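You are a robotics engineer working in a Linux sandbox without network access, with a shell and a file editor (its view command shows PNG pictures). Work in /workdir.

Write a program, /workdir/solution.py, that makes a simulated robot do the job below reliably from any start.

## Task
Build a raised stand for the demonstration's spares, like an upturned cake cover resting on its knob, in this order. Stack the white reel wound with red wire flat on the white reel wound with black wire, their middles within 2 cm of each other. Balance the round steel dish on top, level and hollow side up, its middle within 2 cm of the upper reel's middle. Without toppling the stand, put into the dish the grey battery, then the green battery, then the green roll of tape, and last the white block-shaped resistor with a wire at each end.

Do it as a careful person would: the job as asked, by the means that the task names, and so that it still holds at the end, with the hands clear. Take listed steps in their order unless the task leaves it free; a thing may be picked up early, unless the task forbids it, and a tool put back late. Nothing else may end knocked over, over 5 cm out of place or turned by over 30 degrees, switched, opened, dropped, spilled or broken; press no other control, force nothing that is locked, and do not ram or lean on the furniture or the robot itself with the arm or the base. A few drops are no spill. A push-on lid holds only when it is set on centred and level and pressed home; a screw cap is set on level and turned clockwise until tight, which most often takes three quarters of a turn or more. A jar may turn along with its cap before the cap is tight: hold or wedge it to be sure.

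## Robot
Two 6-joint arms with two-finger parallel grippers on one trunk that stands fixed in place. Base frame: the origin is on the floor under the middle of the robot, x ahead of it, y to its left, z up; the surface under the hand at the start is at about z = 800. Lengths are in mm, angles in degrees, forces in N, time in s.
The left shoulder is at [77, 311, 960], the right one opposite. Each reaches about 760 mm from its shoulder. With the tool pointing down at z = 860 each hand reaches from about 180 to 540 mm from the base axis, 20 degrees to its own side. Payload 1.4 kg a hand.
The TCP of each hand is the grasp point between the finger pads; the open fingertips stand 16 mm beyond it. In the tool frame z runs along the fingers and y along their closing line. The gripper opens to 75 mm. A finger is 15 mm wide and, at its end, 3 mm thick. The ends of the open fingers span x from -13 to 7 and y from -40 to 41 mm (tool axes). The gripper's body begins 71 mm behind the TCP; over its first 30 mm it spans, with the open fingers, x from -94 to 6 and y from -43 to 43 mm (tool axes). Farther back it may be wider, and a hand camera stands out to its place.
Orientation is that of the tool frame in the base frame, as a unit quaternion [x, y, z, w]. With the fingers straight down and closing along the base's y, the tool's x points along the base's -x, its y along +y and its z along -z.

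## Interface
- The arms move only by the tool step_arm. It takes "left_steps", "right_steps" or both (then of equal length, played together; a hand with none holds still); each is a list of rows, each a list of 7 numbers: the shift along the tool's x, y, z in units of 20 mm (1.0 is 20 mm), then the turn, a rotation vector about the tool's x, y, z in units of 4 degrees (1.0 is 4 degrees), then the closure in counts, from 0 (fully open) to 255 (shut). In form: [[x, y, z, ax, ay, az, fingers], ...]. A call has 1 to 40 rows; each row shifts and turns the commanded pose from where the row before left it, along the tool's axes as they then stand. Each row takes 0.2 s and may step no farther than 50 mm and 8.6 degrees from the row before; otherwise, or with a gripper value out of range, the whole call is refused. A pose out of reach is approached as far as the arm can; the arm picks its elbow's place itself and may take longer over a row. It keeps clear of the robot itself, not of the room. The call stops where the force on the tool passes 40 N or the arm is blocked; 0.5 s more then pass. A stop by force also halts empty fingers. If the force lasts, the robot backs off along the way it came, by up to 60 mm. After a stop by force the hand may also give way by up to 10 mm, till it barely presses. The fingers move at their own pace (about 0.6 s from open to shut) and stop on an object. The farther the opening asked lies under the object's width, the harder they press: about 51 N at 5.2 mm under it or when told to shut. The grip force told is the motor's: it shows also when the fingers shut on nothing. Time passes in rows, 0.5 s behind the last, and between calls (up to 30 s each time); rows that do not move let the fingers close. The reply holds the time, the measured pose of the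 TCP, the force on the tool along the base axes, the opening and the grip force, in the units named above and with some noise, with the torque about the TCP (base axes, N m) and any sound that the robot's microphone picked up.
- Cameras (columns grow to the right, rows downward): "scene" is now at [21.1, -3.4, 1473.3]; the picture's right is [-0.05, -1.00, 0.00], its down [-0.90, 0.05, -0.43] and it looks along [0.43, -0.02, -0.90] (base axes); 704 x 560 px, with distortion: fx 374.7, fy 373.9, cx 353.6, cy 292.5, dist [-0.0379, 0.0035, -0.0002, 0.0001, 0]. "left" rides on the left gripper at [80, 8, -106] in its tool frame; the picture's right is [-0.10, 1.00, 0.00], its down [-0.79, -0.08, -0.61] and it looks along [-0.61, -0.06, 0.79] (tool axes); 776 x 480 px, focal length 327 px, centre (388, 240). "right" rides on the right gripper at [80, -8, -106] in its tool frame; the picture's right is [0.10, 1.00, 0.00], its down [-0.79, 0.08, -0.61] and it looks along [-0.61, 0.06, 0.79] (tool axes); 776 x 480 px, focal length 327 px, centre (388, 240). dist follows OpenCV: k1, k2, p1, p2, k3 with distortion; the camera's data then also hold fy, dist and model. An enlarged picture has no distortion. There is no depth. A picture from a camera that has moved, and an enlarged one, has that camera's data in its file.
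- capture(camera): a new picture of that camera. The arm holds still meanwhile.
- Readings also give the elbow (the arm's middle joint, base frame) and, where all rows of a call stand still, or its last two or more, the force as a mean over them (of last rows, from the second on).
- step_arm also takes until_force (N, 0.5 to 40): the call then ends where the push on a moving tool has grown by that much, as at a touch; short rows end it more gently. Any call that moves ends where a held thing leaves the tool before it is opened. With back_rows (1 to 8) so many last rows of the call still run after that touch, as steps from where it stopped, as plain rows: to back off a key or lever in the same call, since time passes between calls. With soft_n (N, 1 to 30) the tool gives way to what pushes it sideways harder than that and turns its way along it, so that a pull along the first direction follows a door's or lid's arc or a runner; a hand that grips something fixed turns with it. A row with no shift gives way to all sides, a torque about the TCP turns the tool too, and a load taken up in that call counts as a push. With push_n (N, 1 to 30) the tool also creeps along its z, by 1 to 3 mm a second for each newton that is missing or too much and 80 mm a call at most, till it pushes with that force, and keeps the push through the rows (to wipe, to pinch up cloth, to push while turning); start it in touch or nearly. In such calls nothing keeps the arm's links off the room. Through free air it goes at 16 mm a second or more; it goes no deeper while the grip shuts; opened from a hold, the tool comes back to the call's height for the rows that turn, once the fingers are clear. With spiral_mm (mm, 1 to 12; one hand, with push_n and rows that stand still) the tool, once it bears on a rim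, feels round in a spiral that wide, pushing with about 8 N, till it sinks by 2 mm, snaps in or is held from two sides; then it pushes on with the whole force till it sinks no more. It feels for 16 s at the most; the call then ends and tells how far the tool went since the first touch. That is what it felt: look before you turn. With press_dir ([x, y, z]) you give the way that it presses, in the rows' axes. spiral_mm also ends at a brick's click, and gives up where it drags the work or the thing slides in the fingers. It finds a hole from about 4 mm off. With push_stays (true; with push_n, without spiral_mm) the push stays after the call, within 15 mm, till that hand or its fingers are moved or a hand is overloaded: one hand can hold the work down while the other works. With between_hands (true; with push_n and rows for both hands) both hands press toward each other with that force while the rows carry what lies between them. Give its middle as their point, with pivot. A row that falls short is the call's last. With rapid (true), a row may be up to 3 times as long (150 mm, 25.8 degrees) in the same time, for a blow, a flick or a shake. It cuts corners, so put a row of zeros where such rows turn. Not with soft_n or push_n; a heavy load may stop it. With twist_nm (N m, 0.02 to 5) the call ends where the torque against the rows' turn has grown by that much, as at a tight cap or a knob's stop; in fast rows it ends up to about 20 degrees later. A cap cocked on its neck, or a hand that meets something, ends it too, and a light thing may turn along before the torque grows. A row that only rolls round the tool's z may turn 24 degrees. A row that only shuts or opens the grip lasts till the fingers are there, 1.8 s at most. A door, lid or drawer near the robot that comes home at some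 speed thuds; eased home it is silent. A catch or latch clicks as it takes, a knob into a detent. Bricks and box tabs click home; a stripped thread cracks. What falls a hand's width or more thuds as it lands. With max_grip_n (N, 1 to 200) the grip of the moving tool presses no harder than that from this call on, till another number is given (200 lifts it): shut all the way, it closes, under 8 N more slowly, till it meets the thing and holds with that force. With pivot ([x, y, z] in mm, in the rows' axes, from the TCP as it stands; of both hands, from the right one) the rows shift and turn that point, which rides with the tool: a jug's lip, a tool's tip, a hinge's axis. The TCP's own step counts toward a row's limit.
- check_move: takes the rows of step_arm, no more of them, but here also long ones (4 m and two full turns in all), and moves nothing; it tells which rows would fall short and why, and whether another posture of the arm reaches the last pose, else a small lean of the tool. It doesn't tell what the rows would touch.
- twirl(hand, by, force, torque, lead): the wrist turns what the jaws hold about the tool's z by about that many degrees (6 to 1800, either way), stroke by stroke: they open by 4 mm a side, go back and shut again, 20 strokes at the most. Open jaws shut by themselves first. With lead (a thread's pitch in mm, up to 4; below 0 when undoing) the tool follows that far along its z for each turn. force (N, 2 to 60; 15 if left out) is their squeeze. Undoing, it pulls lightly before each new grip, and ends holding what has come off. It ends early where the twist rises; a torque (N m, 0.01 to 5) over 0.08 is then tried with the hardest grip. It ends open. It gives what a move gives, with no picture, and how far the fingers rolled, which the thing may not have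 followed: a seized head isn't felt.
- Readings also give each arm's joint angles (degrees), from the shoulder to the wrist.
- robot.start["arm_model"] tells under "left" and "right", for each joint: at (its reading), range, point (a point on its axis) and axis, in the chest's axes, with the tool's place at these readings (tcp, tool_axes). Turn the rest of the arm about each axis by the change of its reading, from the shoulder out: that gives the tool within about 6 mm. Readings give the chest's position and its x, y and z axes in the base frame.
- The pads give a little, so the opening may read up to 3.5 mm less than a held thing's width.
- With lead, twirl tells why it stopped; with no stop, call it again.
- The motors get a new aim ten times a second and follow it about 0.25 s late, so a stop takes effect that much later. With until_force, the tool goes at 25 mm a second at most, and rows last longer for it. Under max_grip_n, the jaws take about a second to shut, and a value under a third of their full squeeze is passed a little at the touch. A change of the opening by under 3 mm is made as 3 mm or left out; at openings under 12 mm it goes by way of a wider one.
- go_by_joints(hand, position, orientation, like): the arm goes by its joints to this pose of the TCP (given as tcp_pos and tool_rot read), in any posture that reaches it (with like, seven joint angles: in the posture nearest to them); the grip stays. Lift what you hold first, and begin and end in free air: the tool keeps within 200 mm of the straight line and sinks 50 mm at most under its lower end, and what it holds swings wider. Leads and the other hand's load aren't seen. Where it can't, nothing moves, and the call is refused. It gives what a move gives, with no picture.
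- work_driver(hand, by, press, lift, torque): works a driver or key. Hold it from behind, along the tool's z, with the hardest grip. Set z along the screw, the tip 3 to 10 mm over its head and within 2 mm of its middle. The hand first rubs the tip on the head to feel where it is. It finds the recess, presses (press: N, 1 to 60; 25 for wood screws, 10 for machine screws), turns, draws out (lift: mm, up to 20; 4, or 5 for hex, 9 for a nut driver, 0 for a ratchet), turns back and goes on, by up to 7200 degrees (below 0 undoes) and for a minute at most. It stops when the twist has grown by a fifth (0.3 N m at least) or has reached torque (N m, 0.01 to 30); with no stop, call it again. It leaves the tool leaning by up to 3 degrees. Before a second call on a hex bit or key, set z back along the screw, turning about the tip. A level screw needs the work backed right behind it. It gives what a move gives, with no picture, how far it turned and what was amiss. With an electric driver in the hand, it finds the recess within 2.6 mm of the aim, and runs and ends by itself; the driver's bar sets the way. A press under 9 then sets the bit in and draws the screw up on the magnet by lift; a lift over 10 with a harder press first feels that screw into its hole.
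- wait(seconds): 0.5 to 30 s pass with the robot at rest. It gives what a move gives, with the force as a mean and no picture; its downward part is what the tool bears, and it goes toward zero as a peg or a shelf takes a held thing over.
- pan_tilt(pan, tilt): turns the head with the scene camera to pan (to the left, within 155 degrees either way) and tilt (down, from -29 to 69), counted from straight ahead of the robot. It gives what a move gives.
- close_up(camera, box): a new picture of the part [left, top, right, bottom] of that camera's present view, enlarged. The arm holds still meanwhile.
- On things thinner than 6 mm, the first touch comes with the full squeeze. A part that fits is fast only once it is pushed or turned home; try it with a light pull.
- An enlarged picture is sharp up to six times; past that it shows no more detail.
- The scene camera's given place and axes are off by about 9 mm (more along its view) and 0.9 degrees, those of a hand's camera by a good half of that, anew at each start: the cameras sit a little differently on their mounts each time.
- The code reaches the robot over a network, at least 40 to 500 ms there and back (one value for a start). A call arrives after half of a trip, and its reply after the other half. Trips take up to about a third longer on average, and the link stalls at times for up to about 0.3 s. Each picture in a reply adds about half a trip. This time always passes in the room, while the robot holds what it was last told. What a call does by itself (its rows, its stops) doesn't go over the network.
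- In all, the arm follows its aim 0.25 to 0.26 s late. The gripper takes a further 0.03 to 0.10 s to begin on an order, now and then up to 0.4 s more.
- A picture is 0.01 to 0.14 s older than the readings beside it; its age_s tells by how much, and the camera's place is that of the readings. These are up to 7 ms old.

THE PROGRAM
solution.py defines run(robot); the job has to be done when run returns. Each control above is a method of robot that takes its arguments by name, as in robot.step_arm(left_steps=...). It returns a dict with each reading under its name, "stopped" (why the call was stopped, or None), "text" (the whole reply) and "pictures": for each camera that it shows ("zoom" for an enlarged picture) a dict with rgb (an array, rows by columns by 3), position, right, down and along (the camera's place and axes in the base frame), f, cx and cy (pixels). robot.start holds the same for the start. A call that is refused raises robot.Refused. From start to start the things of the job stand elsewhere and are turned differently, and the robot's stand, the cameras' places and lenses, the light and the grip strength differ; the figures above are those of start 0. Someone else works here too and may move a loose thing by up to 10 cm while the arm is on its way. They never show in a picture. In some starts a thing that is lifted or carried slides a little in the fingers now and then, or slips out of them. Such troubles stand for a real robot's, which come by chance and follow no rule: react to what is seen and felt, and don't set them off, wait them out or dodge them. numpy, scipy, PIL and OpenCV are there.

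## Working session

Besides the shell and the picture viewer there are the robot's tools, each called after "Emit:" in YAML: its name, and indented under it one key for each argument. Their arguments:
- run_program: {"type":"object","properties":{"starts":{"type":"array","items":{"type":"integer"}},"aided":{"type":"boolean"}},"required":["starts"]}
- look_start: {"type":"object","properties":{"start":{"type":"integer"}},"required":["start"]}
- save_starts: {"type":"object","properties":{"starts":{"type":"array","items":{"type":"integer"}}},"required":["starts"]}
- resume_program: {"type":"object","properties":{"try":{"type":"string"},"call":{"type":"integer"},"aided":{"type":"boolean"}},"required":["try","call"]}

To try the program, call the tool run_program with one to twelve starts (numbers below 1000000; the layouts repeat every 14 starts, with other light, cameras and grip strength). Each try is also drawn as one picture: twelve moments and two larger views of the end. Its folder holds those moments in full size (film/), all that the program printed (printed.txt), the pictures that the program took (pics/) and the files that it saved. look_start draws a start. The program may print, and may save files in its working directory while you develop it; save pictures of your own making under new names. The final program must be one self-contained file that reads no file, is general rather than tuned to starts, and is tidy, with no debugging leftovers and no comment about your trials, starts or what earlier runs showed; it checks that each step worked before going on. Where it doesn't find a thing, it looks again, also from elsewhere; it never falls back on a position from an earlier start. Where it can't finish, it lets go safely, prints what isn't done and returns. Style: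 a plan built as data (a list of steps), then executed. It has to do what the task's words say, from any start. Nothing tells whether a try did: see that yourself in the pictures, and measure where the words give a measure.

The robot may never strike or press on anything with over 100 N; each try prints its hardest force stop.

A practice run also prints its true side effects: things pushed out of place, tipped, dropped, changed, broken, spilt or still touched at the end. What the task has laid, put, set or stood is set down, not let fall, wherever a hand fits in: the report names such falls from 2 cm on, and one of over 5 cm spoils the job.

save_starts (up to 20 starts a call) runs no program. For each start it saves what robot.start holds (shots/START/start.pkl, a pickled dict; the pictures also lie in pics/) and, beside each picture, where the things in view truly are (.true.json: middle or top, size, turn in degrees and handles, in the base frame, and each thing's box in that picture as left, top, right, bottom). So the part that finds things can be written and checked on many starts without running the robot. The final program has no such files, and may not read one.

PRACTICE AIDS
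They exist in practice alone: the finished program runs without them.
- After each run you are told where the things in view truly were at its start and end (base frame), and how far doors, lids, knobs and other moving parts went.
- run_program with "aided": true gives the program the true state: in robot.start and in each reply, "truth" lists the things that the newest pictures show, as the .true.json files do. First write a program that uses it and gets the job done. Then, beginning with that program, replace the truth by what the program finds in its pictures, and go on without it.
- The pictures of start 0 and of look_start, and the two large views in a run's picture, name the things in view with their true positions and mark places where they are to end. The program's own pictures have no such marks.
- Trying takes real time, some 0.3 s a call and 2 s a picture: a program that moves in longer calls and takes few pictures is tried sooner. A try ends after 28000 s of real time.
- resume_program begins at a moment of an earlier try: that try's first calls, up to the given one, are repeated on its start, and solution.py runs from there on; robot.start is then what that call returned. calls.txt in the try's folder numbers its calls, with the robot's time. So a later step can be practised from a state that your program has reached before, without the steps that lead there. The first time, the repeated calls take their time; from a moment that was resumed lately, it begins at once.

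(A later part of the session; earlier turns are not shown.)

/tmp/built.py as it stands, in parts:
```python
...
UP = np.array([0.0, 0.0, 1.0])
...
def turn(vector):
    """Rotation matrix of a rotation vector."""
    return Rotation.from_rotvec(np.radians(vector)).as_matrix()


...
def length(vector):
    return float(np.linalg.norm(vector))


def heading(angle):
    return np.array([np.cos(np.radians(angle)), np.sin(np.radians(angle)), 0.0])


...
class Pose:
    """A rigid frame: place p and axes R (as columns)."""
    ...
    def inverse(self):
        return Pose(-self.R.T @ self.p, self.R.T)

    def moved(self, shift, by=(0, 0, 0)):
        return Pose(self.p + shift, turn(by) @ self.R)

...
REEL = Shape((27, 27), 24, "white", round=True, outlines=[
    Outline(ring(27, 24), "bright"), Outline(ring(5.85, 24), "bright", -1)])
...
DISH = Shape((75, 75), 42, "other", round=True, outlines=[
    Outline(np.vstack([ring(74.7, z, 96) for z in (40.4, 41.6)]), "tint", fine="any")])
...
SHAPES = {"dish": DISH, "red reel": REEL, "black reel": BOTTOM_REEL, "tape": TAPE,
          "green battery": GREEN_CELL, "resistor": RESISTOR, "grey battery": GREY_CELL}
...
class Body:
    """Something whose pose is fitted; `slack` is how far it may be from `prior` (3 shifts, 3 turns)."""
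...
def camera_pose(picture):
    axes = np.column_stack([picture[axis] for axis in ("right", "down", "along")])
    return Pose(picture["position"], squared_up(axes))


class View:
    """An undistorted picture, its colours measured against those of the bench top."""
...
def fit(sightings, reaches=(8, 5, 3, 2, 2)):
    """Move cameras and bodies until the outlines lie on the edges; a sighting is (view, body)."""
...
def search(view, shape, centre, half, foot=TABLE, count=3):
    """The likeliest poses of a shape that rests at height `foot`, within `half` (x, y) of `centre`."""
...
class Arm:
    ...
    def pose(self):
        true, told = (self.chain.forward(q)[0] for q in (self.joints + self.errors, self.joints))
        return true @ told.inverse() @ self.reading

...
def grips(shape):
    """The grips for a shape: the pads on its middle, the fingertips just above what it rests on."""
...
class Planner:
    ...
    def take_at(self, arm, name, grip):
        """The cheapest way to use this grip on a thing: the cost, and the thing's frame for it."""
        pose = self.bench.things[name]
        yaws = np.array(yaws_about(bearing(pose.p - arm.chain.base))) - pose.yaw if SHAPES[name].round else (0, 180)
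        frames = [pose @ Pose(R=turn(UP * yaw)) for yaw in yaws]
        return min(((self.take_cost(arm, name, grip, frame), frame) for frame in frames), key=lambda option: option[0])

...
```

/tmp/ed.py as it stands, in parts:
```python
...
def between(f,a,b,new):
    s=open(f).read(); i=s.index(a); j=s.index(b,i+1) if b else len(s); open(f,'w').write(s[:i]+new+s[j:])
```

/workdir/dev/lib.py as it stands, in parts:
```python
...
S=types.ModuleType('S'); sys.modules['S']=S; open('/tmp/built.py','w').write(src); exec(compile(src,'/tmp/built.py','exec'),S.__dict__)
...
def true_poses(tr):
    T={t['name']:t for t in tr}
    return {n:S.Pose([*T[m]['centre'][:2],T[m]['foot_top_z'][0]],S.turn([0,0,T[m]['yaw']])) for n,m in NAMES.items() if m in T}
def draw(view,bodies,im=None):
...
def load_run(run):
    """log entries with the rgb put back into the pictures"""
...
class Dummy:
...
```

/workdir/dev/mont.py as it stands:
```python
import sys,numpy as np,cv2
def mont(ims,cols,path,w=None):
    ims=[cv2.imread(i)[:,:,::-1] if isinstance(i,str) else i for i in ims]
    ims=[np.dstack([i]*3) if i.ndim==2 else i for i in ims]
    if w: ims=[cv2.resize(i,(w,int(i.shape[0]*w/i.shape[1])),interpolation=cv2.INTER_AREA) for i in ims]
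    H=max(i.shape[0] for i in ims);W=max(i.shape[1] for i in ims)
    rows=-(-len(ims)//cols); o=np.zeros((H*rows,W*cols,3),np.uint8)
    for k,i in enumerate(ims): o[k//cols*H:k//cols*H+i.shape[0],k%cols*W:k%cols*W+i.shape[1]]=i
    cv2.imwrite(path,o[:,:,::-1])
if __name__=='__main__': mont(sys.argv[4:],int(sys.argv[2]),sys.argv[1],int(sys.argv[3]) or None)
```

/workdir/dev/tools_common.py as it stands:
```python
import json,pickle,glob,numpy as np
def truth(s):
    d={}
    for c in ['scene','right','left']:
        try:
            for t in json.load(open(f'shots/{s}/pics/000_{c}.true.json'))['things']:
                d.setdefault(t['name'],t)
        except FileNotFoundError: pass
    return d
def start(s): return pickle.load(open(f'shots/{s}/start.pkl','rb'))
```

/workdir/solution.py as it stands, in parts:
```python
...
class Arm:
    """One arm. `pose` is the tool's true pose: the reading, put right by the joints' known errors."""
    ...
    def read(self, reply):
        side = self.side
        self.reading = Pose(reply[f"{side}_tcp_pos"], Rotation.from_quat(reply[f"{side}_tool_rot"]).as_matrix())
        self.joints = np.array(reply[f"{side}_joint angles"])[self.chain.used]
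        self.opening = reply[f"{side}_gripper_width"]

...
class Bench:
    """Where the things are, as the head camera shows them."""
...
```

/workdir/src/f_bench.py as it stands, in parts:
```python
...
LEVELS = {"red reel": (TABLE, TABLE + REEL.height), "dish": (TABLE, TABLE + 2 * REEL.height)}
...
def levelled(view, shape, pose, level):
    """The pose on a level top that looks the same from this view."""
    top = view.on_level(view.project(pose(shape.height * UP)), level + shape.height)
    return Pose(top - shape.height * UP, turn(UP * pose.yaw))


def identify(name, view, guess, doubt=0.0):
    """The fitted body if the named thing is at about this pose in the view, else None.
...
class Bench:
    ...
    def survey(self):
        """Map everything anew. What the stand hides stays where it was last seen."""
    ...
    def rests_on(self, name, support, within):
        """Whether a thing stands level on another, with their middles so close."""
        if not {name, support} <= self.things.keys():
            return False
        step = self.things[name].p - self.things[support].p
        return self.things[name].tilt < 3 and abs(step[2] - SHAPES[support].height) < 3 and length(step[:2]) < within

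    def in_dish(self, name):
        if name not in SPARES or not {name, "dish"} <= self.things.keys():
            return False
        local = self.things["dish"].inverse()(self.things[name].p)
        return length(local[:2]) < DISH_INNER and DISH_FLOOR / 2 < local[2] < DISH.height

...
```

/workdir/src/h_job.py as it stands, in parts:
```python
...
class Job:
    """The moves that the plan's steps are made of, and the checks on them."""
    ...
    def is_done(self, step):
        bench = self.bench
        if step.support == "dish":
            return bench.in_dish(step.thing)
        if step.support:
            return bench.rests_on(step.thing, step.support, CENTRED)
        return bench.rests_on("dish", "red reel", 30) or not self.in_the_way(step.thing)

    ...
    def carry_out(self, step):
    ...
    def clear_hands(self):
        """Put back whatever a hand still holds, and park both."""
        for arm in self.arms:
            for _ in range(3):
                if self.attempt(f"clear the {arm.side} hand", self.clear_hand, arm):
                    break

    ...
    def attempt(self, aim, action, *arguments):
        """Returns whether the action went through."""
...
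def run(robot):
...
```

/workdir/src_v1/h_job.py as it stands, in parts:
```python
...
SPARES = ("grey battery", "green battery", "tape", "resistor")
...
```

```bash
cd /workdir && cat dev/replay.py | head -40; grep -n "" runs/023_start48/printed.txt | cut -c1-200 | tail -50
```

```text
"""replay the sights of runs offline with the present code"""
from lib import *
P=lambda v: None if v is None else S.Pose(*v)
INV={v:k for k,v in NAMES.items()}
class R:
    def __init__(s,r): s.r=r
    def capture(s,camera): return s.r
def states(run):
    L=load_run(run); s=int(run.split('start')[-1]); st=None
    f=f'{run}/start.pkl'
    st=pickle.load(open(f,'rb')) if os.path.exists(f) else pickle.load(open(f'shots/{s}/start.pkl','rb'))
    for i,(c,a,r) in enumerate(L):
        if c!='state': continue
        arm=S.Arm(Dummy(st),r['side'])
        for k in('mount','reading','sighted'): setattr(arm,k,P(r[k]))
        for k in('mount_known','errors','joints','opening'): setattr(arm,k,r[k])
        arm.errors=arm.errors.copy()
        if r['load']:
            arm.load=S.Load(r['load'][0],P(r['load'][2]),None,None); arm.load.in_hand=P(r['load'][1])
        b=S.Bench.__new__(S.Bench); b.things={n:P(v) for n,v in r['things'].items()}
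        reply=L[i+1][2]
        yield arm,b,S.Eyes(R(reply),b),r['wanted'],reply
def truth_of(reply): return {INV[t['name']]:t for t in reply.get('truth') or [] if t['name'] in INV}
def spy_align():
    out={}
    f=S.Eyes.align
    def g(s,view,start,marks,wanted):
        r=f(s,view,start,marks,wanted); sc=sum(b.match*b.seen for b in r[1].values())
        if 'sc' not in out or sc>out['sc']: out.update(sc=sc,view=view,marks=marks,r=r)
        return r
    S.Eyes.align=g; return out
if __name__=='__main__':
    out=spy_align(); ims=[]
    for run in sys.argv[1:]:
        n=0
        for arm,b,eyes,w,reply in states(run):
            out.clear(); pre=arm.pose; seen=eyes.sight(arm,w); n+=1
            v=out['view']; v.camera.pose=out['r'][0]; f=reply['pictures'][arm.side]['file']
            bad=[]
            for name,pose in out['marks'].items():
112:[323 416s]   sight right None fix [ 3.1 -8.3 -1.6 -0.9 -0.2 -0.4] [red r:1.0 tape:0.9]
113:[326 419s]   sight right None fix [ 0.3  2.9  0.4  0.4 -0.1  0.2] [tape:1.0 red r:0.9]
114:[329 424s]   sight right None fix [ 0.9  3.1  1.6  0.2 -0.1  0.1] [green:1.0 tape:1.0 red r:1.0]
115:[332 427s]   sight right None fix [ 2.   2.  -0.2  0.3 -0.3  0.1] [green:1.0]
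116:Trying to put the red reel on the black reel: the black reel is nowhere to be seen
117:[346 431s] SURVEY 5.5s
118:[346 431s]   MISSING {'grey battery', 'black reel', 'resistor', 'dish'}
119:[348 444s]   sight left None fix [0. 0. 0. 0. 0. 0.] [!red r]
120:[351 447s]   sight left None fix [0. 0. 0. 0. 0. 0.] []
121:[354 452s]   sight left None fix [0. 0. 0. 0. 0. 0.] []
122:[357 455s]   sight left None fix [0. 0. 0. 0. 0. 0.] []
123:[362 464s]   sight right None fix [ 2.8 -8.4 -2.  -1.1 -0.1 -0.5] [red r:1.0 tape:0.9]
124:[365 467s]   sight right None fix [ 0.5  2.7  0.6  0.4 -0.3  0.2] [tape:1.0 red r:0.9]
125:[368 472s]   sight right None fix [1.  3.4 1.3 0.1 0.  0.2] [green:1.0 tape:1.0 red r:1.0]
126:[371 475s]   sight right None fix [ 2.3  2.3 -0.4  0.4 -0.3  0.1] [green:1.0]
127:Trying to put the red reel on the black reel: the black reel is nowhere to be seen
128:[385 479s] SURVEY 4.9s
129:[385 479s]   MISSING {'grey battery', 'black reel', 'resistor', 'dish'}
130:[387 492s]   sight left None fix [0. 0. 0. 0. 0. 0.] [!red r]
131:[390 495s]   sight left None fix [0. 0. 0. 0. 0. 0.] []
132:[393 499s]   sight left None fix [0. 0. 0. 0. 0. 0.] []
133:[396 502s]   sight left None fix [0. 0. 0. 0. 0. 0.] []
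134:[401 511s]   sight right None fix [ 3.1 -9.  -2.  -1.1 -0.1 -0.5] [red r:1.0 tape:0.9]
135:[404 514s]   sight right None fix [ 0.4  2.9  0.9  0.4 -0.3  0.2] [tape:1.0 red r:0.9]
136:[407 519s]   sight right None fix [ 0.7  3.5  1.8  0.1 -0.   0.2] [green:1.0 tape:1.0 red r:1.0]
137:[410 522s]   sight right None fix [ 1.8  1.9 -0.6  0.3 -0.2  0.1] [green:1.0]
138:Trying to put the red reel on the black reel: the black reel is nowhere to be seen
139:[424 526s] SURVEY 4.7s
140:[424 526s]   MISSING {'grey battery', 'black reel', 'resistor', 'dish'}
141:[426 538s]   sight left None fix [0. 0. 0. 0. 0. 0.] [!red r]
142:[429 541s]   sight left None fix [0. 0. 0. 0. 0. 0.] []
143:[432 546s]   sight left None fix [0. 0. 0. 0. 0. 0.] []
144:[435 549s]   sight left None fix [0. 0. 0. 0. 0. 0.] []
145:[440 558s]   sight right None fix [ 3.  -8.5 -1.8 -0.9 -0.3 -0.6] [red r:1.0 tape:0.9]
146:[443 561s]   sight right None fix [ 0.6  2.9  0.6  0.5 -0.1  0.3] [tape:1.0 red r:0.9]
147:[446 565s]   sight right None fix [0.9 3.2 1.4 0.2 0.  0.2] [green:1.0 tape:1.0 red r:1.0]
148:[449 569s]   sight right None fix [ 1.8  2.3 -0.2  0.4 -0.3  0.1] [green:1.0]
149:Trying to put the red reel on the black reel: the black reel is nowhere to be seen
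150:[463 573s] SURVEY 4.9s
151:[463 573s]   MISSING {'grey battery', 'black reel', 'resistor', 'dish'}
152:Not done: put the red reel on the black reel; put the dish on the red reel; put the grey battery into the dish; put the green battery into the dish; put the tape into the dish; put the resistor in
153:dish | true [399.0, -52.0, 837.0] tilt 25 yaw -46.0
154:red reel | true [419.0, -158.0, 812.0] tilt 0 yaw -89.0
155:black reel | true [386.0, -100.0, 812.0] tilt 0 yaw -131.0
156:tape | true [448.0, -212.0, 809.0] tilt 0 yaw -4.0
157:green battery | true [449.0, -382.0, 807.0] tilt 0 yaw -60.0
158:resistor | true [497.0, -120.0, 804.0] tilt 0 yaw 60.0
159:grey battery | true [475.0, -135.0, 807.0] tilt 129 yaw -113.0
160:                                                                                                                                                                                                    
161:.
```

```bash
cd /workdir && cat > dev/tilt_test.py <<'E'
from lib import *
import time
L=load_run('runs/023_start48')
maps=[i for i,(c,a,r) in enumerate(L) if c=='map']
he=S.Pose(*L[maps[1]][2]['head_error'])
c,a,r=L[214]; print(c,a)
p=r['pictures']['zoom']
view=S.View(p,S.Body(S.camera_pose(p)@he))
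# guess from search
g=S.search(view,S.DISH,(400,-52),(60,60)); print([(s,q.p) for s,q in g])
ims=[]
for guess in [q for s,q in g][:1]+[S.Pose((420,-52,800))]:
  for tilt in [(0,0,0)]+[20*S.heading(a) for a in range(0,360,60)]:
    t=time.time()
    rim=guess(41*S.UP)
    R=S.turn(tilt); start=S.Pose(rim-R@(41*S.UP),R)
    free=S.Body(start,(40,40,40,15,15,0),S.DISH.outlines)
    S.fit([(view,free)],(30,20,12,8,5,3,2))
    print(np.round(tilt),free.pose(21*S.UP),round(free.pose.tilt),round(free.match,2),round(free.seen,2),round(time.time()-t,2))
    ims.append(cv2.resize(draw(view,[free]),None,fx=.5,fy=.5))
Image.fromarray(np.vstack([np.hstack(ims[:4]),np.hstack(ims[4:8])])).save('/tmp/t.png')
E
./py dev/tilt_test.py
```

```text
close_up {'camera': 'scene', 'box': [317, 259, 435, 353]}
[(0.678350567817688, array([406., -55., 800.]))]
[0 0 0] [393.49 -56.7  848.64] 19 0.42 1.0 0.01
[20.  0.  0.] [417.16 -57.15 801.47] 8 0.22 1.0 0.01
[10. 17.  0.] [393.68 -52.3  824.2 ] 23 0.24 1.0 0.01
[-10.  17.   0.] [405.19 -55.15 838.38] 25 0.92 1.0 0.01
[-20.   0.   0.] [405.2  -55.15 838.36] 25 0.93 1.0 0.01
[-10. -17.   0.] [376.51 -57.53 876.98] 19 0.42 1.0 0.01
[ 10. -17.   0.] [397.49 -55.86 847.92] 23 0.53 1.0 0.01
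[0 0 0] [405.23 -55.15 838.33] 25 0.94 1.0 0.01
[20.  0.  0.] [405.21 -55.15 838.36] 25 0.92 1.0 0.01
[10. 17.  0.] [405.26 -55.15 838.27] 25 0.94 1.0 0.01
[-10.  17.   0.] [405.21 -55.15 838.36] 25 0.93 1.0 0.01
[-20.   0.   0.] [405.22 -55.15 838.34] 25 0.93 1.0 0.01
[-10. -17.   0.] [405.22 -55.15 838.34] 25 0.92 1.0 0.01
[ 10. -17.   0.] [405.23 -55.15 838.32] 25 0.92 1.0 0.01
```

View /tmp/t.png

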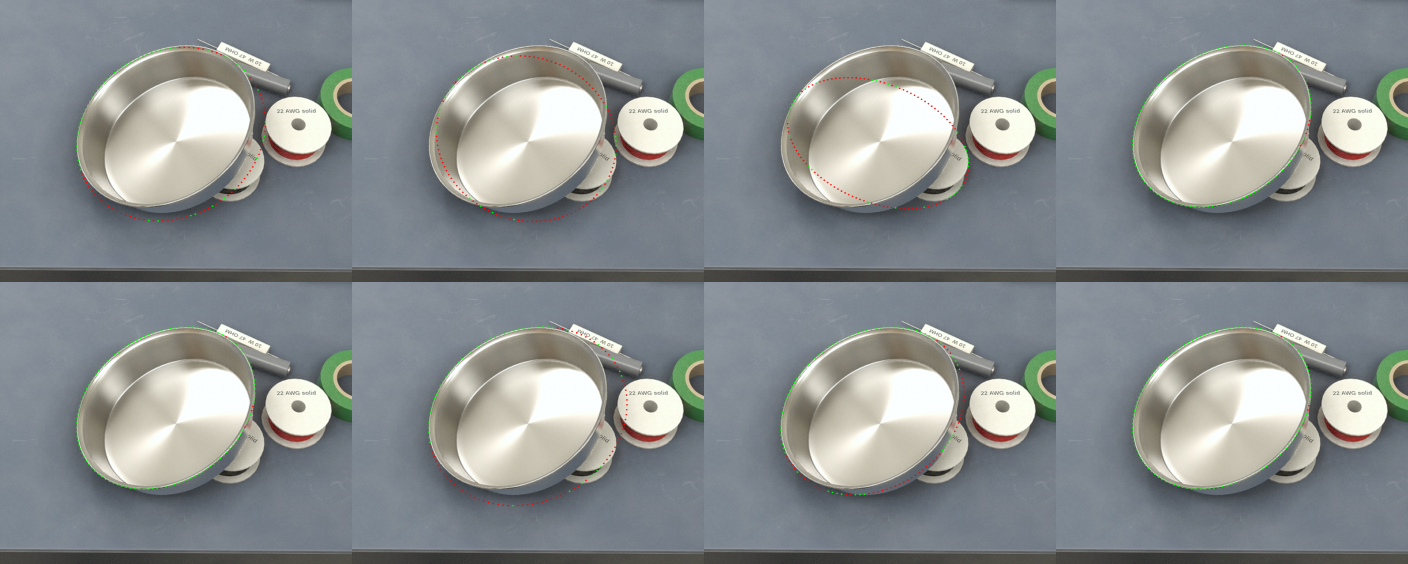

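```bash
cd /workdir && cat > /tmp/e.py <<'E'
import sys; sys.path.insert(0,'dev')
from ed import *
between('src/f_bench.py','def find_level(','class Bench:','''def fit_askew_dish(view, guess):
    """The dish's body, however it leans."""
    rim, best = Pose(DISH.height * UP), None
    for lean in [np.zeros(3)] + [20 * heading(angle) for angle in range(0, 360, 60)]:
        body = Body((guess @ rim).moved(np.zeros(3), lean) @ rim.inverse(), (40, 40, 40, 15, 15, 0), DISH.outlines)
        fit([(view, body)], (30, 20, 12, 8, 5, 3, 2))
        if best is None or body.match > best.match + 0.15:
            best = body
        if best.match > 0.65:
            break
    return best


def find_level(name, view, guess):
    """The fitted body of a thing that may be raised or askew: its size in the picture tells its height."""
    shape = SHAPES[name]
    if shape is DISH:
        free = fit_askew_dish(view, guess)
    else:
        free = Body(guess, (40, 40, 40, 0, 0, 0), shape.outlines)
        fit([(view, free)], (12, 8, 5, 3, 2))
    level = min(LEVELS[name], key=lambda level: abs(level - free.pose.p[2]))
    if abs(level - free.pose.p[2]) < 12 and free.pose.tilt < 5:
        return identify(name, view, levelled(view, shape, free.pose, level))
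    return free if shape is DISH and free.match > 0.6 else None


''')
between('src/h_job.py','    def is_done(','    def carry_out(','''    def is_done(self, step):
        bench = self.bench
        if step.support == "dish":
            return bench.in_dish(step.thing)
        if step.support:
            return bench.rests_on(step.thing, step.support, CENTRED)
        if step.thing not in bench.things or bench.rests_on("dish", "red reel", 30):
            return True
        return not (self.dish_in_the_way() if step.thing == "dish" else self.in_the_way(step.thing))

    def dish_in_the_way(self):
        """Whether the dish leans on something, or leaves no room for the upper reel."""
        dish, base = self.bench.things["dish"], self.bench.things.get("black reel")
        if dish.tilt > 3:
            return True
        if base is None or self.bench.rests_on("red reel", "black reel", CENTRED):
            return False
        return length(dish.p - base.p) < DISH.reach + REEL.reach + 6

    def in_the_way(self, name):
        """Whether the raised dish would leave too little room to take a spare."""
        things = self.bench.things
        if "red reel" not in things or self.bench.in_dish(name):
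            return False
        raised = Pose(things["red reel"].p + REEL.height * UP)
        if length((things[name].p - raised.p)[:2]) > 220:
            return False
        self.bench.things = {**things, "dish": raised}
        cost = min(self.planner.take_at(arm, name, grip)[0] for arm in self.arms for grip in grips(SHAPES[name]))
        self.bench.things = things
        return cost > 4

''')
between('src/h_job.py','@dataclass(frozen=True)','class Job:','''@dataclass(frozen=True)
class Step:
    """Bring a thing to its support: onto a reel, into the dish or, with none, out of the stand's way."""
    thing: str
    support: str = None

    @property
    def required(self):
        return self.support is not None

    @property
    def tries(self):
        return 8 if self.required else 3

    def __str__(self):
        if self.support is None:
            return f"move the {self.thing} clear of the stand"
        return f"put the {self.thing} {'into' if self.support == 'dish' else 'on'} the {self.support}"


PLAN = [Step("dish"),
        Step("red reel", "black reel"),
        *[Step(spare) for spare in SPARES],
        Step("dish", "red reel"),
        *[Step(spare, "dish") for spare in SPARES]]
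# How near the middles of stacked things have to be seen, to be surely within 20 mm.
CENTRED = 13.0


''')
between('src/h_job.py','def run(robot):',None,'''def run(robot):
    """Work on the plan's first step that the pictures don't show as done, until there is none."""
    job, tries = Job(robot), {step: step.tries for step in PLAN}
    while step := next((step for step in PLAN if (tries[step] or step.required) and not job.is_done(step)), None):
        if not tries[step]:
            break
        tries[step] -= 1
        job.attempt(step, job.carry_out, step)
        job.clear_hands()
        job.bench.survey()
    left = [str(step) for step in PLAN if step.required and not job.is_done(step)]
    print("Not done: " + "; ".join(left) if left else "The stand is built and the spares are in the dish.")
''')
E
python3 /tmp/e.py && sed -n 195,222p runs/023_start48/calls.txt | cut -c1-150; python3 - <<'E'
import pickle
s=pickle.load(open('/workdir/runs/023_start48/start.pkl','rb')); print(s.keys())
E
grep -n "" runs/023_start48/printed.txt | cut -c1-200 | sed -n 70,100p
```

```text
195 256.3 s capture
196 256.6 s capture
197 260.7 s step_arm
198 260.9 s capture
199 261.1 s capture
200 263.8 s step_arm
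201 264.0 s capture
202 264.2 s capture
203 265.9 s step_arm
204 267.9 s step_arm
205 272.7 s step_arm
206 272.9 s capture
207 273.3 s capture
208 275.8 s step_arm
209 275.9 s capture
210 276.4 s capture
211 280.5 s step_arm
212 280.6 s capture
213 281.1 s capture
214 283.8 s step_arm
215 283.9 s capture
216 284.3 s capture
217 285.9 s step_arm
218 288.0 s step_arm
219 288.1 s close_up
220 288.4 s close_up
221 288.7 s close_up
222 289.1 s close_up
dict_keys(['stopped', 'text', 't', 'left_tcp_pos', 'left_tool_rot', 'left_ft_force', 'left_wrist_torque', 'left_gripper_width', 'left_grip_force', 'left_joint angles', 'left_elbow', 'right_tcp_pos', 'right_tool_rot', 'right_ft_force', 'right_wrist_torque', 'right_gripper_width', 'right_grip_force', 'right_joint angles', 'right_elbow', 'chest position', 'chest axes', 'head pan, tilt', 'truth', 'pictures', 'arm_model'])
70:Trying to put the dish on the red reel: the right arm stopped: stopped in row 21 (right hand): the held thing left the tool; the commanded pose is now the measured one
71:[190 239s] SURVEY 5.2s
72:[190 239s]   map red reel [ 424.6 -161.5  812. ] yaw 0 tilt 0.0 | true [419.0, -158.0, 812.0] tilt 0 yaw -89.0
73:[190 239s]   map tape [ 453.9 -215.8  809.5] yaw 0 tilt 0.0 | true [448.0, -212.0, 809.0] tilt 0 yaw -4.0
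74:[190 239s]   MISSING {'grey battery', 'black reel', 'resistor', 'dish'}
75:[192 253s]   sight left None fix [0. 0. 0. 0. 0. 0.] [!red r]
76:[195 256s]   sight left None fix [0. 0. 0. 0. 0. 0.] []
77:[198 261s]   sight left None fix [0. 0. 0. 0. 0. 0.] []
78:[201 264s]   sight left None fix [0. 0. 0. 0. 0. 0.] []
79:[206 273s]   sight right None fix [ 0.7  0.6  0.4  0.1 -0.   0. ] [red r:1.0 tape:0.9]
80:[209 276s]   sight right None fix [ 0.8  3.   0.8  0.5 -0.3  0.2] [tape:1.0 red r:0.9]
81:[212 280s]   sight right None fix [ 1.3  3.4  1.5  0.2  0.  -0. ] [green:1.0 tape:1.0 red r:1.0]
82:[215 284s]   sight right None fix [ 1.9  1.9 -0.1  0.3 -0.3  0.1] [green:1.0]
83:Trying to put the red reel on the black reel: the black reel is nowhere to be seen
84:[229 288s] SURVEY 4.9s
85:[229 288s]   MISSING {'grey battery', 'black reel', 'resistor', 'dish'}
86:[231 300s]   sight left None fix [0. 0. 0. 0. 0. 0.] [!red r]
87:[234 303s]   sight left None fix [0. 0. 0. 0. 0. 0.] []
88:[237 308s]   sight left None fix [0. 0. 0. 0. 0. 0.] []
89:[240 311s]   sight left None fix [0. 0. 0. 0. 0. 0.] []
90:[245 320s]   sight right None fix [ 2.9 -8.2 -1.9 -1.  -0.2 -0.5] [red r:1.0 tape:0.9]
91:[248 323s]   sight right None fix [ 0.5  2.2  0.2  0.4 -0.2  0.2] [tape:1.0 red r:0.9]
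92:[251 328s]   sight right None fix [ 1.   4.1  2.   0.3 -0.   0.1] [green:1.0 tape:1.0 red r:1.0]
93:[254 331s]   sight right None fix [ 1.9  2.1 -0.4  0.3 -0.2  0.1] [green:1.0]
94:Trying to put the red reel on the black reel: the black reel is nowhere to be seen
95:[268 335s] SURVEY 5.3s
96:[268 335s]   MISSING {'grey battery', 'black reel', 'resistor', 'dish'}
97:[270 348s]   sight left None fix [0. 0. 0. 0. 0. 0.] [!red r]
98:[273 351s]   sight left None fix [0. 0. 0. 0. 0. 0.] []
99:[276 356s]   sight left None fix [0. 0. 0. 0. 0. 0.] []
100:[279 359s]   sight left None fix [0. 0. 0. 0. 0. 0.] []
```

```bash
cd /workdir && cat > dev/mkresume.py <<'E'
"""append a hook that lets the program begin in the middle of an earlier run"""
import sys,pickle,base64
run=sys.argv[1]
s=pickle.load(open(f'{run}/start.pkl','rb')); L=pickle.load(open(f'{run}/log.pkl','rb'))
he=[r['head_error'] for c,a,r in L if c=='map'][0]
import numpy as np
def plain(x):
    if isinstance(x,dict): return {k:plain(v) for k,v in x.items()}
    if isinstance(x,(list,tuple)): return [plain(v) for v in x]
    if isinstance(x,np.ndarray): return x.tolist()
    if isinstance(x,np.generic): return x.item()
    return x
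s.pop('truth',None); s.pop('text',None)
open('solution.py','a').write(f'''

_START={plain(s)!r}
_HE={plain(he)!r}
_arm0,_bench0=Arm.__init__,Bench.__init__
def _a(s,robot,side):
    now=robot.start; robot.start=_START; _arm0(s,robot,side); robot.start=now; s.read(now); s.command=s.reading; s.adrift=True
def _b(s,robot,arms): _bench0(s,robot,arms); s.head_error=Pose(*_HE); s.carried=set({sys.argv[2:]!r})
Arm.__init__,Bench.__init__=_a,_b
''')
E
./build && python3 dev/mkresume.py runs/023_start48
```

```text
1776 solution.py
```

Emit:
resume_program:
  try: "023_start48"
  call: 218
  aided: true

```text
start 48: the program ran to its end; ended at 559 s after 263 calls; force stops 0; side effects: none; picture: runs/024_start48/film.png
truly, at the start (base frame, mm): red reel of hook-up wire middle [390.0, 227.0, 812.0], turned -80.0 degrees; black reel of hook-up wire middle [387.0, -94.0, 812.0], turned -129.0 degrees; steel parts dish middle [413.0, 63.0, 821.0], turned -42.0 degrees; grey penlight cell middle [376.0, -397.0, 807.0], turned -150.0 degrees; green penlight cell middle [449.0, -382.0, 807.0], turned -60.0 degrees; insulating tape middle [445.0, -206.0, 809.0], turned -4.0 degrees; cement power resistor middle [342.0, -198.0, 804.0], turned 5.0 degrees; calculator equals key middle [591.0, -237.0, 816.0], slid to -0.0 (shut 0.0, open 2.0); calculator plus key middle [591.0, -260.0, 816.0], slid to -0.0 (shut 0.0, open 2.0); calculator zero key middle [591.0, -214.0, 816.0], slid to -0.0 (shut 0.0, open 2.0); calculator clear key middle [591.0, -191.0, 816.0], slid to -0.0 (shut 0.0, open 2.0); calculator three key middle [614.0, -237.0, 816.0], slid to -0.0 (shut 0.0, open 2.0); calculator minus key middle [614.0, -260.0, 816.0], slid to -0.0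 (shut 0.0, open 2.0); calculator two key middle [614.0, -214.0, 816.0], slid to -0.0 (shut 0.0, open 2.0); calculator one key middle [614.0, -191.0, 816.0], slid to -0.0 (shut 0.0, open 2.0); calculator six key middle [636.0, -237.0, 816.0], slid to -0.0 (shut 0.0, open 2.0)
truly, at the end (base frame, mm): red reel of hook-up wire middle [387.0, -103.0, 836.0], turned -19.0 degrees; black reel of hook-up wire middle [385.0, -105.0, 812.0], turned -133.0 degrees; steel parts dish middle [388.0, -103.0, 869.0], turned -36.0 degrees; green penlight cell middle [449.0, -382.0, 807.0], turned -60.0 degrees; insulating tape middle [448.0, -212.0, 809.0], turned -4.0 degrees
truly, parts that move: calculator equals key slides from 0 (shut) to 2 (open) mm: -0 at the start, -0 to -0 on the way, -0 at the end; calculator plus key slides from 0 (shut) to 2 (open) mm: -0 at the start, -0 to -0 on the way, -0 at the end; calculator zero key slides from 0 (shut) to 2 (open) mm: -0 at the start, -0 to -0 on the way, -0 at the end; calculator clear key slides from 0 (shut) to 2 (open) mm: -0 at the start, -0 to -0 on the way, -0 at the end; calculator three key slides from 0 (shut) to 2 (open) mm: -0 at the start, -0 to -0 on the way, -0 at the end; calculator minus key slides from 0 (shut) to 2 (open) mm: -0 at the start, -0 to -0 on the way, -0 at the end; calculator two key slides from 0 (shut) to 2 (open) mm: -0 at the start, -0 to -0 on the way, -0 at the end; calculator one key slides from 0 (shut) to 2 (open) mm: -0 at the start, -0 to -0 on the way, -0 at the end
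                                                                                                                                                                                                                                                                                                                                                                                                                                                                                                                                                                                                                                                                                                                                                                                                                                                                                                                                                                                                                                                                                                                                                                                                                                                                                                                                                                                                                                                                                                                                                                                                                                                                                                                                                                                                                                                                                                                                                                                                                                                                                                                                                                                                                                                                                                                                                                                                                                                                                                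                                                                                                 
.
```

```bash
cd /workdir && grep -vE "^ *$" runs/024_start48/printed.txt | grep -vE "sight|settle" | cut -c1-210 | head -70
```

```text
[13 291s] SURVEY 6.9s
[13 291s]   map dish [405.2 -55.1 838.4] yaw -4 tilt 25.0 | true [399.0, -52.0, 837.0] tilt 25 yaw -46.0
[13 291s]   map red reel [ 424.6 -161.5  812. ] yaw 0 tilt 0.0 | true [419.0, -158.0, 812.0] tilt 0 yaw -89.0
[13 291s]   map tape [ 453.9 -215.8  809.5] yaw 0 tilt 0.0 | true [448.0, -212.0, 809.0] tilt 0 yaw -4.0
[13 291s]   map green battery [ 453.9 -384.8  807. ] yaw 120 tilt 0.0 | true [449.0, -382.0, 807.0] tilt 0 yaw -60.0
[13 291s]   MISSING {'grey battery', 'resistor', 'black reel'}
[13 291s] CHOOSE ('dish', None) ('right', 'yaw 25 lean 6 side -3', 'room 39') 1.0s
[26 318s]   grip right (0,) 4.0 moved [ 0.7 -0.  -2.8] | true [397.0, -56.0, 836.0] tilt 24 yaw -41.0
[28 320s] LEAVE dish None [ 365. -480.  821.] yaw -31 lean 19 side 17 
[31 329s]   watch 0.82 [ 2.3  1.5 -0.7  1.4 -0.6 -0. ] [ 363.5 -480.9  861. ] tilt 1.7 | true [358.0, -478.0, 861.0] tilt 2 yaw -101.0  RELERR [-0.1  0.6  0. ]
[35 332s]   watch 0.86 [ 0.1  3.   0.8 -0.  -0.2 -0. ] [ 365.1 -477.5  844.4] tilt 0.3 | true [360.0, -475.0, 843.0] tilt 0 yaw -101.0  RELERR [-0.5  1.   1.4]
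[39 335s]   watch 0.89 [-0.1  0.4  0.5  0.3  0.1 -0. ] [ 365.2 -480.1  829.8] tilt 0.2 | true [361.0, -479.0, 827.0] tilt 0 yaw -100.0  RELERR [-1.3  2.4  2.8]
[45 343s]   grip right (32,) 32.0 moved [ 6.5 -1.6  1.8] | true [360.0, -478.0, 821.0] tilt 0 yaw -98.0
[59 350s] SURVEY 4.3s
[59 350s]   map dish [ 365.1 -481.7  821. ] yaw -31 tilt 0.0 | true [360.0, -478.0, 821.0] tilt 0 yaw -98.0
[59 350s]   map black reel [ 391.6 -108.6  812. ] yaw 0 tilt 0.0 | true [385.0, -105.0, 812.0] tilt 0 yaw -133.0
[59 350s]   map resistor [ 503.1 -123.9  804.5] yaw 60 tilt 0.0 | true [497.0, -120.0, 804.0] tilt 0 yaw 60.0
[59 350s]   map grey battery [ 481.1 -138.1  807. ] yaw 66 tilt 0.0 | true [475.0, -135.0, 807.0] tilt 129 yaw -113.0
[59 350s] CHOOSE ('red reel', 'black reel') ('right', 'yaw -39 lean 22 side 0', 'room 17') 0.4s
[70 373s]   grip right (0,) 52.5 moved [-0.2  0.1 -0.1] | true [418.0, -159.0, 812.0] tilt 0 yaw -89.0
[72 375s] LEAVE red reel black reel [ 0.  0. 36.] yaw 30 lean 21 side 0 
[83 391s]   grip right (72,) 72.5 moved [ 1.4  0.7 -0.7] | true [387.0, -103.0, 836.0] tilt 0 yaw -19.0
[97 400s] SURVEY 2.3s
[97 400s]   map red reel [ 393.1 -106.4  836. ] yaw 30 tilt 0.0 | true [387.0, -103.0, 836.0] tilt 0 yaw -19.0
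[97 400s] CHOOSE ('grey battery', None) None 0.0s
[97 400s] PUSH ('grey battery',) None 0.8s | true [475.0, -135.0, 807.0] tilt 129 yaw -113.0
Trying to move the grey battery clear of the stand: no hand can get at the grey battery
[106 400s] SURVEY 0.8s
[106 400s] CHOOSE ('grey battery', None) None 0.0s
[106 400s] PUSH ('grey battery',) None 0.8s | true [475.0, -135.0, 807.0] tilt 129 yaw -113.0
Trying to move the grey battery clear of the stand: no hand can get at the grey battery
[116 400s] SURVEY 2.4s
[116 400s] CHOOSE ('grey battery', None) None 0.0s
[116 400s] PUSH ('grey battery',) None 0.8s | true [475.0, -135.0, 807.0] tilt 129 yaw -113.0
Trying to move the grey battery clear of the stand: no hand can get at the grey battery
[125 400s] SURVEY 0.9s
[125 400s] CHOOSE ('resistor', None) None 0.0s
[125 400s] PUSH ('resistor',) None 3.3s | true [497.0, -120.0, 804.0] tilt 0 yaw 60.0
Trying to move the resistor clear of the stand: no hand can get at the resistor
[135 400s] SURVEY 2.4s
[135 400s] CHOOSE ('resistor', None) None 0.0s
[135 400s] PUSH ('resistor',) None 3.1s | true [497.0, -120.0, 804.0] tilt 0 yaw 60.0
Trying to move the resistor clear of the stand: no hand can get at the resistor
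[144 400s] SURVEY 0.8s
[144 400s] CHOOSE ('resistor', None) None 0.0s
[144 400s] PUSH ('resistor',) None 3.3s | true [497.0, -120.0, 804.0] tilt 0 yaw 60.0
Trying to move the resistor clear of the stand: no hand can get at the resistor
[153 400s] SURVEY 0.8s
[153 400s] CHOOSE ('dish', 'red reel') ('right', 'yaw -39 lean 21 side 17', 'room 69') 0.3s
[166 455s]   grip right (0,) 2.5 moved [ 7.  -0.9  2.6] | true [361.0, -474.0, 823.0] tilt 3 yaw -91.0
[168 457s] LEAVE dish red reel [ 0.  0. 45.] yaw 15 lean 20 side 19 
[171 464s]   watch 0.90 [-2.8  0.7  0.1  0.2 -0.2 -0. ] [ 387.3 -121.2  908.5] tilt 3.8 | true [382.0, -118.0, 907.0] tilt 4 yaw -35.0  RELERR [-0.7  0.1  1.5]
[179 472s]   watch 0.91 [-1.3  1.  -0.5  0.3  0.  -0. ] [ 393.7 -104.4  893.3] tilt 0.2 | true [388.0, -102.0, 891.0] tilt 0 yaw -35.0  RELERR [-0.3  0.8  2.3]
[183 476s]   watch 0.89 [-1.6  0.7 -0.2  0.1  0.2  0. ] [ 391.9 -105.9  879.4] tilt 0.5 | true [387.0, -103.0, 877.0] tilt 1 yaw -35.0  RELERR [-1.1  0.3  2.4]
[187 481s]   grip right (32,) 32.4 moved [2.5 3.  1.6] | true [388.0, -103.0, 869.0] tilt 0 yaw -36.0
[199 490s] SURVEY 5.1s
[199 490s]   map dish [ 394.5 -105.9  869. ] yaw 15 tilt 0.0 | true [388.0, -103.0, 869.0] tilt 0 yaw -36.0
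[199 490s] CHOOSE ('grey battery', 'dish') None 0.1s
[199 490s] CHOOSE ('grey battery', None) None 0.0s
[199 490s] PUSH ('grey battery',) None 0.9s | true [475.0, -135.0, 807.0] tilt 129 yaw -113.0
Trying to put the grey battery into the dish: no hand can get at the grey battery
[207 490s] SURVEY 5.1s
[207 490s] CHOOSE ('grey battery', 'dish') None 0.1s
[207 490s] CHOOSE ('grey battery', None) None 0.1s
[207 490s] PUSH ('grey battery',) None 1.0s | true [475.0, -135.0, 807.0] tilt 129 yaw -113.0
Trying to put the grey battery into the dish: no hand can get at the grey battery
[215 490s] SURVEY 5.4s
[215 490s] CHOOSE ('grey battery', 'dish') None 0.1s
[215 490s] CHOOSE ('grey battery', None) None 0.1s
[215 490s] PUSH ('grey battery',) None 1.0s | true [475.0, -135.0, 807.0] tilt 129 yaw -113.0
```

View /workdir/runs/024_start48/film.png

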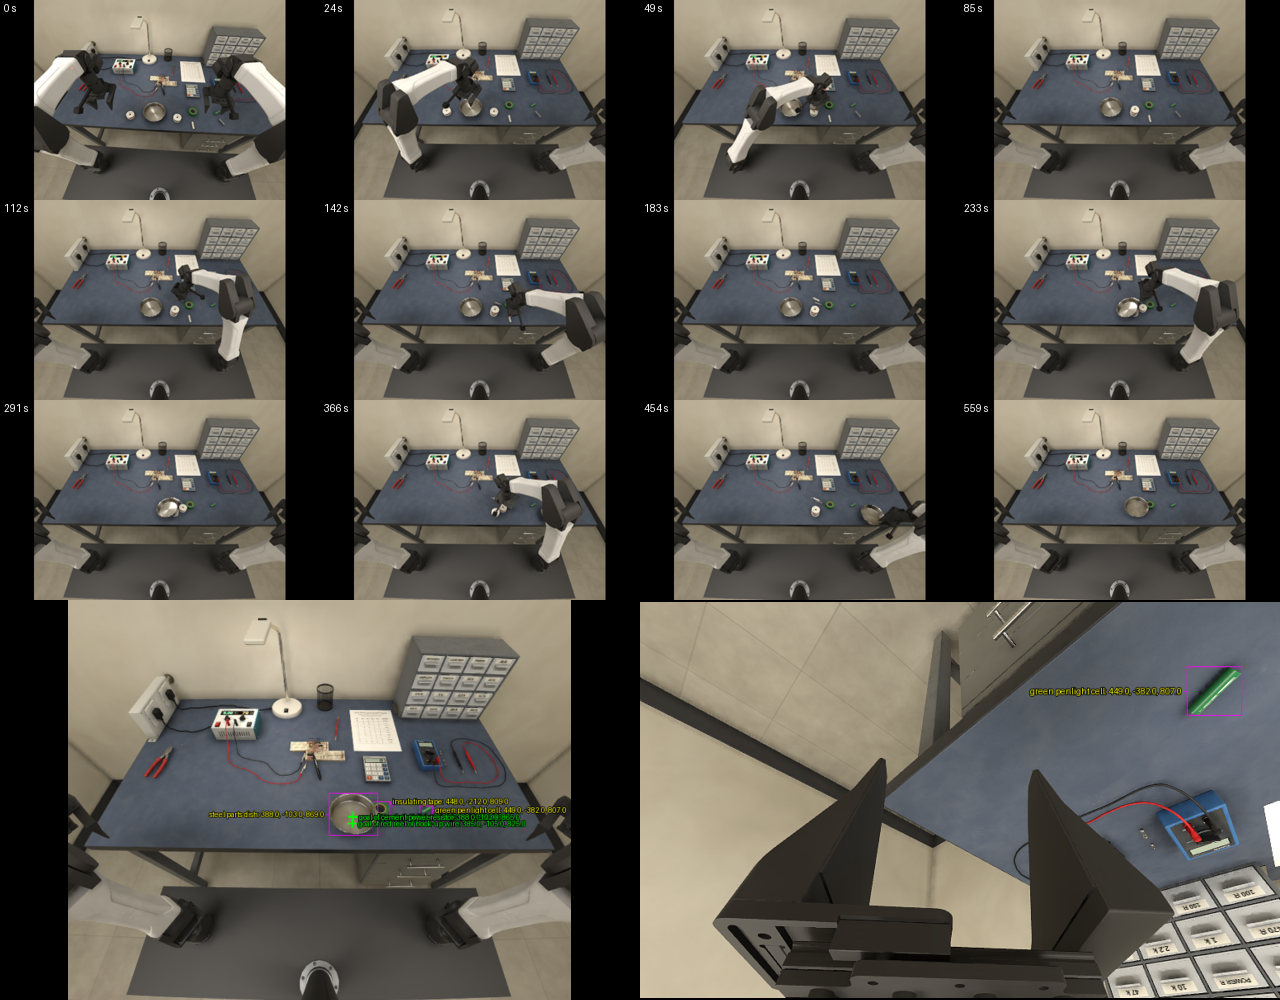

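```bash
cd /workdir && cat dev/moved_test.py; ls shots | tr '\n' ' '
```

```text
from lib import *
from tools_common import *
import time
def ax(R): t=S.turn_of(S.turn(-S.UP*S.tool_yaw(R))@R@S.DOWN); return f"y{S.wrapped(S.tool_yaw(R)):4.0f} l{-t[1]:3.0f} s{t[0]:3.0f}"
rng=np.random.default_rng(int(sys.argv[1])); N=int(sys.argv[2]); res=[]
for s in map(int,sys.argv[3:]):
    st=start(s); arms=[S.Arm(Dummy(st),side) for side in('left','right')]
    b=S.Bench.__new__(S.Bench); b.arms=arms; b.things=true_poses(truth(s).values()); b.clutter=np.zeros((0,2)); b.carried=set()
    g=S.block(np.arange(330,520,5),np.arange(-450,450,5),(0,))[:,:2]; b.bare=g
    P=S.Planner(b); job=S.Job.__new__(S.Job); job.bench=b; job.planner=P; job.arms=arms
    for step in S.make_plan():
        n=step.thing
        if n not in b.things or job.is_done(step): continue
        home=b.things[n]
        if step.support:
          for k in range(N):
            p=home.moved(rng.uniform(50,100)*S.heading(rng.uniform(0,360))); pts=p(S.SHAPES[n].skin)
            if b.room(pts,[n])<7 or pts[:,0].min()<290: continue
            under=np.hypot(*(pts-b.things['dish'].p)[:,:2].T).min()-75 if n!='dish' else 99
            b.things[n]=p
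            ok=min(P.take_at(arm,n,g)[0] for arm in arms for g in S.grips(S.SHAPES[n]))<np.inf
            o=''
            if not ok:
                t=time.process_time(); c=P.choose_push(n); ok=c is not None; o='NO PUSH'
                if c: o=f"{c[0].side} {ax((p@c[1].tool).R)} room {P.hand_room(p@c[1].tool,0,[n]):.0f} shift {np.round(c[3][:2])} {time.process_time()-t:.0f}s"
            res.append((n,under,ok))
            if o: print(s,o,n,p.p[:2],f'yaw {p.yaw:.0f} rim gap {under:.0f} centre {S.length((p.p-b.things["dish"].p)[:2]):.0f} room {b.room(pts,[n,"dish"]):.0f}',flush=True)
          b.things[n]=home
        c=P.choose(n,step.support)
        if not c: print('   NONE',s,step); continue
        spot=c[3]; mid=spot(S.SHAPES[n].height/2*S.UP)
        b.things[n]=S.Pose(mid-S.SHAPES[n].height/2*S.UP,S.turn([0,0,spot.yaw]))
for n in S.SHAPES:
    r=[x for x in res if x[0]==n]
    if r: print(n,len(r),'fail',sum(not x[2] for x in r),'fail outside rim',sum(not x[2] for x in r if x[1]>5))
0 1 10 11 12 13 14 15 16 17 18 19 2 3 4 5 6 7 8 9 
```

```bash
cd /workdir && sed -i 's/S.make_plan()/S.PLAN/' dev/*.py && (timeout 550 ./py dev/moved_test.py 5 12 0 1 2 3 4 5 6 > /tmp/m1.txt 2>&1 & timeout 550 ./py dev/moved_test.py 6 12 7 8 9 10 11 12 13 > /tmp/m2.txt 2>&1; wait); grep -hE "NO PUSH|NONE|fail|Error" /tmp/m1.txt /tmp/m2.txt
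```

```text
1 NO PUSH grey battery [ 542.03 -203.29] yaw 80 rim gap 109 centre 206 room 11
   NONE 2 put the resistor into the dish
3 NO PUSH resistor [454.04 -10.25] yaw -133 rim gap -37 centre 48 room 11
6 NO PUSH grey battery [ 467.2  -425.75] yaw -150 rim gap 253 centre 341 room 15
dish 47 fail 0 fail outside rim 0
red reel 76 fail 0 fail outside rim 0
tape 74 fail 0 fail outside rim 0
green battery 62 fail 0 fail outside rim 0
resistor 47 fail 1 fail outside rim 0
grey battery 50 fail 2 fail outside rim 2
9 NO PUSH resistor [424.94 -87.55] yaw -35 rim gap -17 centre 63 room 31
11 NO PUSH tape [465.91   2.32] yaw -158 rim gap -28 centre 78 room 20
13 NO PUSH grey battery [ 605.45 -183.8 ] yaw -26 rim gap 103 centre 203 room 55
13 NO PUSH grey battery [ 637.  -177.3] yaw -26 rim gap 118 centre 219 room 87
13 NO PUSH grey battery [ 692.41 -264.53] yaw -26 rim gap 220 centre 320 room 155
13 NO PUSH grey battery [ 668.93 -230.45] yaw -26 rim gap 179 centre 279 room 122
dish 47 fail 0 fail outside rim 0
red reel 71 fail 0 fail outside rim 0
tape 78 fail 1 fail outside rim 0
green battery 64 fail 0 fail outside rim 0
resistor 50 fail 1 fail outside rim 0
grey battery 53 fail 4 fail outside rim 4
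```

```bash
cd /workdir && cat > /tmp/q.py <<'E'
from lib import *
from tools_common import *
for s in range(14):
    st=start(s); arms=[S.Arm(Dummy(st),side) for side in('left','right')]
    T=true_poses(truth(s).values())
    print(s,arms[1].chain.base[:2].round(),' '.join(f"{n[:6]}{p.p[:2].round().astype(int)}" for n,p in T.items()))
E
./py /tmp/q.py; grep -h "^13" /tmp/m2.txt; grep -B3 -A3 "NONE" /tmp/m1.txt
```

```text
0 [  60. -300.] red re[477 265] black [454   7] dish[430 130] tape[ 507 -126] green [ 335 -314] resist[ 359 -188]
1 [  60. -300.] red re[471 292] black [430 -30] dish[457 108] tape[ 498 -115] grey b[ 494 -283] green [ 399 -391] resist[376 -92]
2 [  60. -300.] red re[416 335] black [398  -4] dish[415 126] tape[ 463 -138] grey b[ 407 -316] green [ 497 -321] resist[ 333 -100]
3 [  60. -300.] red re[431 399] black [438  35] dish[437 162] tape[545  -5] grey b[ 533 -286] green [ 328 -122] resist[399 -87]
4 [  60. -300.] red re[431 256] black [406 -73] dish[408 111] tape[ 529 -185] grey b[ 421 -146] green [ 380 -364] resist[ 339 -248]
5 [  60. -300.] red re[412 273] black [406 -65] dish[420 118] tape[ 448 -178] grey b[ 357 -271] green [ 299 -341] resist[ 335 -180]
6 [  60. -300.] red re[390 227] black [387 -94] dish[413  63] tape[ 445 -206] grey b[ 376 -397] green [ 449 -382] resist[ 342 -198]
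7 [  60. -300.] red re[474 319] black [391  14] dish[415 149] tape[ 494 -130] grey b[ 340 -241] green [ 402 -278] resist[ 343 -102]
8 [  60. -300.] red re[397 263] black [402 -25] dish[453 128] tape[ 510 -157] grey b[ 401 -228] green [ 430 -302] resist[ 338 -102]
9 [  60. -300.] red re[454 329] black [459 -34] dish[401 130] tape[ 491 -148] grey b[ 477 -233] green [ 412 -223] resist[ 344 -145]
10 [  60. -300.] red re[476 383] black [417  29] dish[400 162] tape[ 492 -102] grey b[ 422 -262] green [ 397 -144] resist[383 -42]
11 [  60. -300.] red re[427 309] black [388   3] dish[404 134] tape[532 -52] grey b[ 476 -353] green [ 333 -252] resist[ 349 -134]
12 [  60. -300.] red re[381 271] black [366 -50] dish[401 120] tape[ 479 -246] green [ 374 -180] resist[ 323 -259]
13 [  60. -300.] red re[441 335] black [483 -22] dish[511 166] tape[ 559 -123] grey b[ 593 -261] green [ 447 -325] resist[422 -72]
13 NO PUSH grey battery [ 605.45 -183.8 ] yaw -26 rim gap 103 centre 203 room 55
13 NO PUSH grey battery [ 637.  -177.3] yaw -26 rim gap 118 centre 219 room 87
13 NO PUSH grey battery [ 692.41 -264.53] yaw -26 rim gap 220 centre 320 room 155
13 NO PUSH grey battery [ 668.93 -230.45] yaw -26 rim gap 179 centre 279 room 122
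13 right y   1 l 29 s 30 room 18 shift [ 21. -77.] 4s resistor [ 439.66 -109.43] yaw 25 rim gap -7 centre 98 room 41
13 right y  10 l 32 s 39 room 12 shift [ 21. -77.] 4s resistor [449.74 -90.68] yaw 25 rim gap -25 centre 76 room 23
2 right y -67 l 25 s -0 room 7 shift [-40. -69.] 11s grey battery [ 466.49 -325.45] yaw 118 rim gap 228 centre 329 room 11
2 left y -27 l 32 s 39 room 12 shift [ 40. -69.] 4s resistor [352.04 -52.63] yaw 19 rim gap -41 centre 67 room 7
2 right y  32 l 32 s 39 room 15 shift [ 21. -77.] 4s resistor [424.06 -96.4 ] yaw 19 rim gap 16 centre 96 room 64
   NONE 2 put the resistor into the dish
3 right y  35 l 32 s 39 room 11 shift [ 21. -77.] 2s resistor [453.36 -46.18] yaw -133 rim gap -9 centre 83 room 39
3 NO PUSH resistor [454.04 -10.25] yaw -133 rim gap -37 centre 48 room 11
3 right y  36 l 32 s 39 room 10 shift [ 40. -69.] 3s resistor [448.68 -42.44] yaw -133 rim gap -14 centre 78 room 34
```

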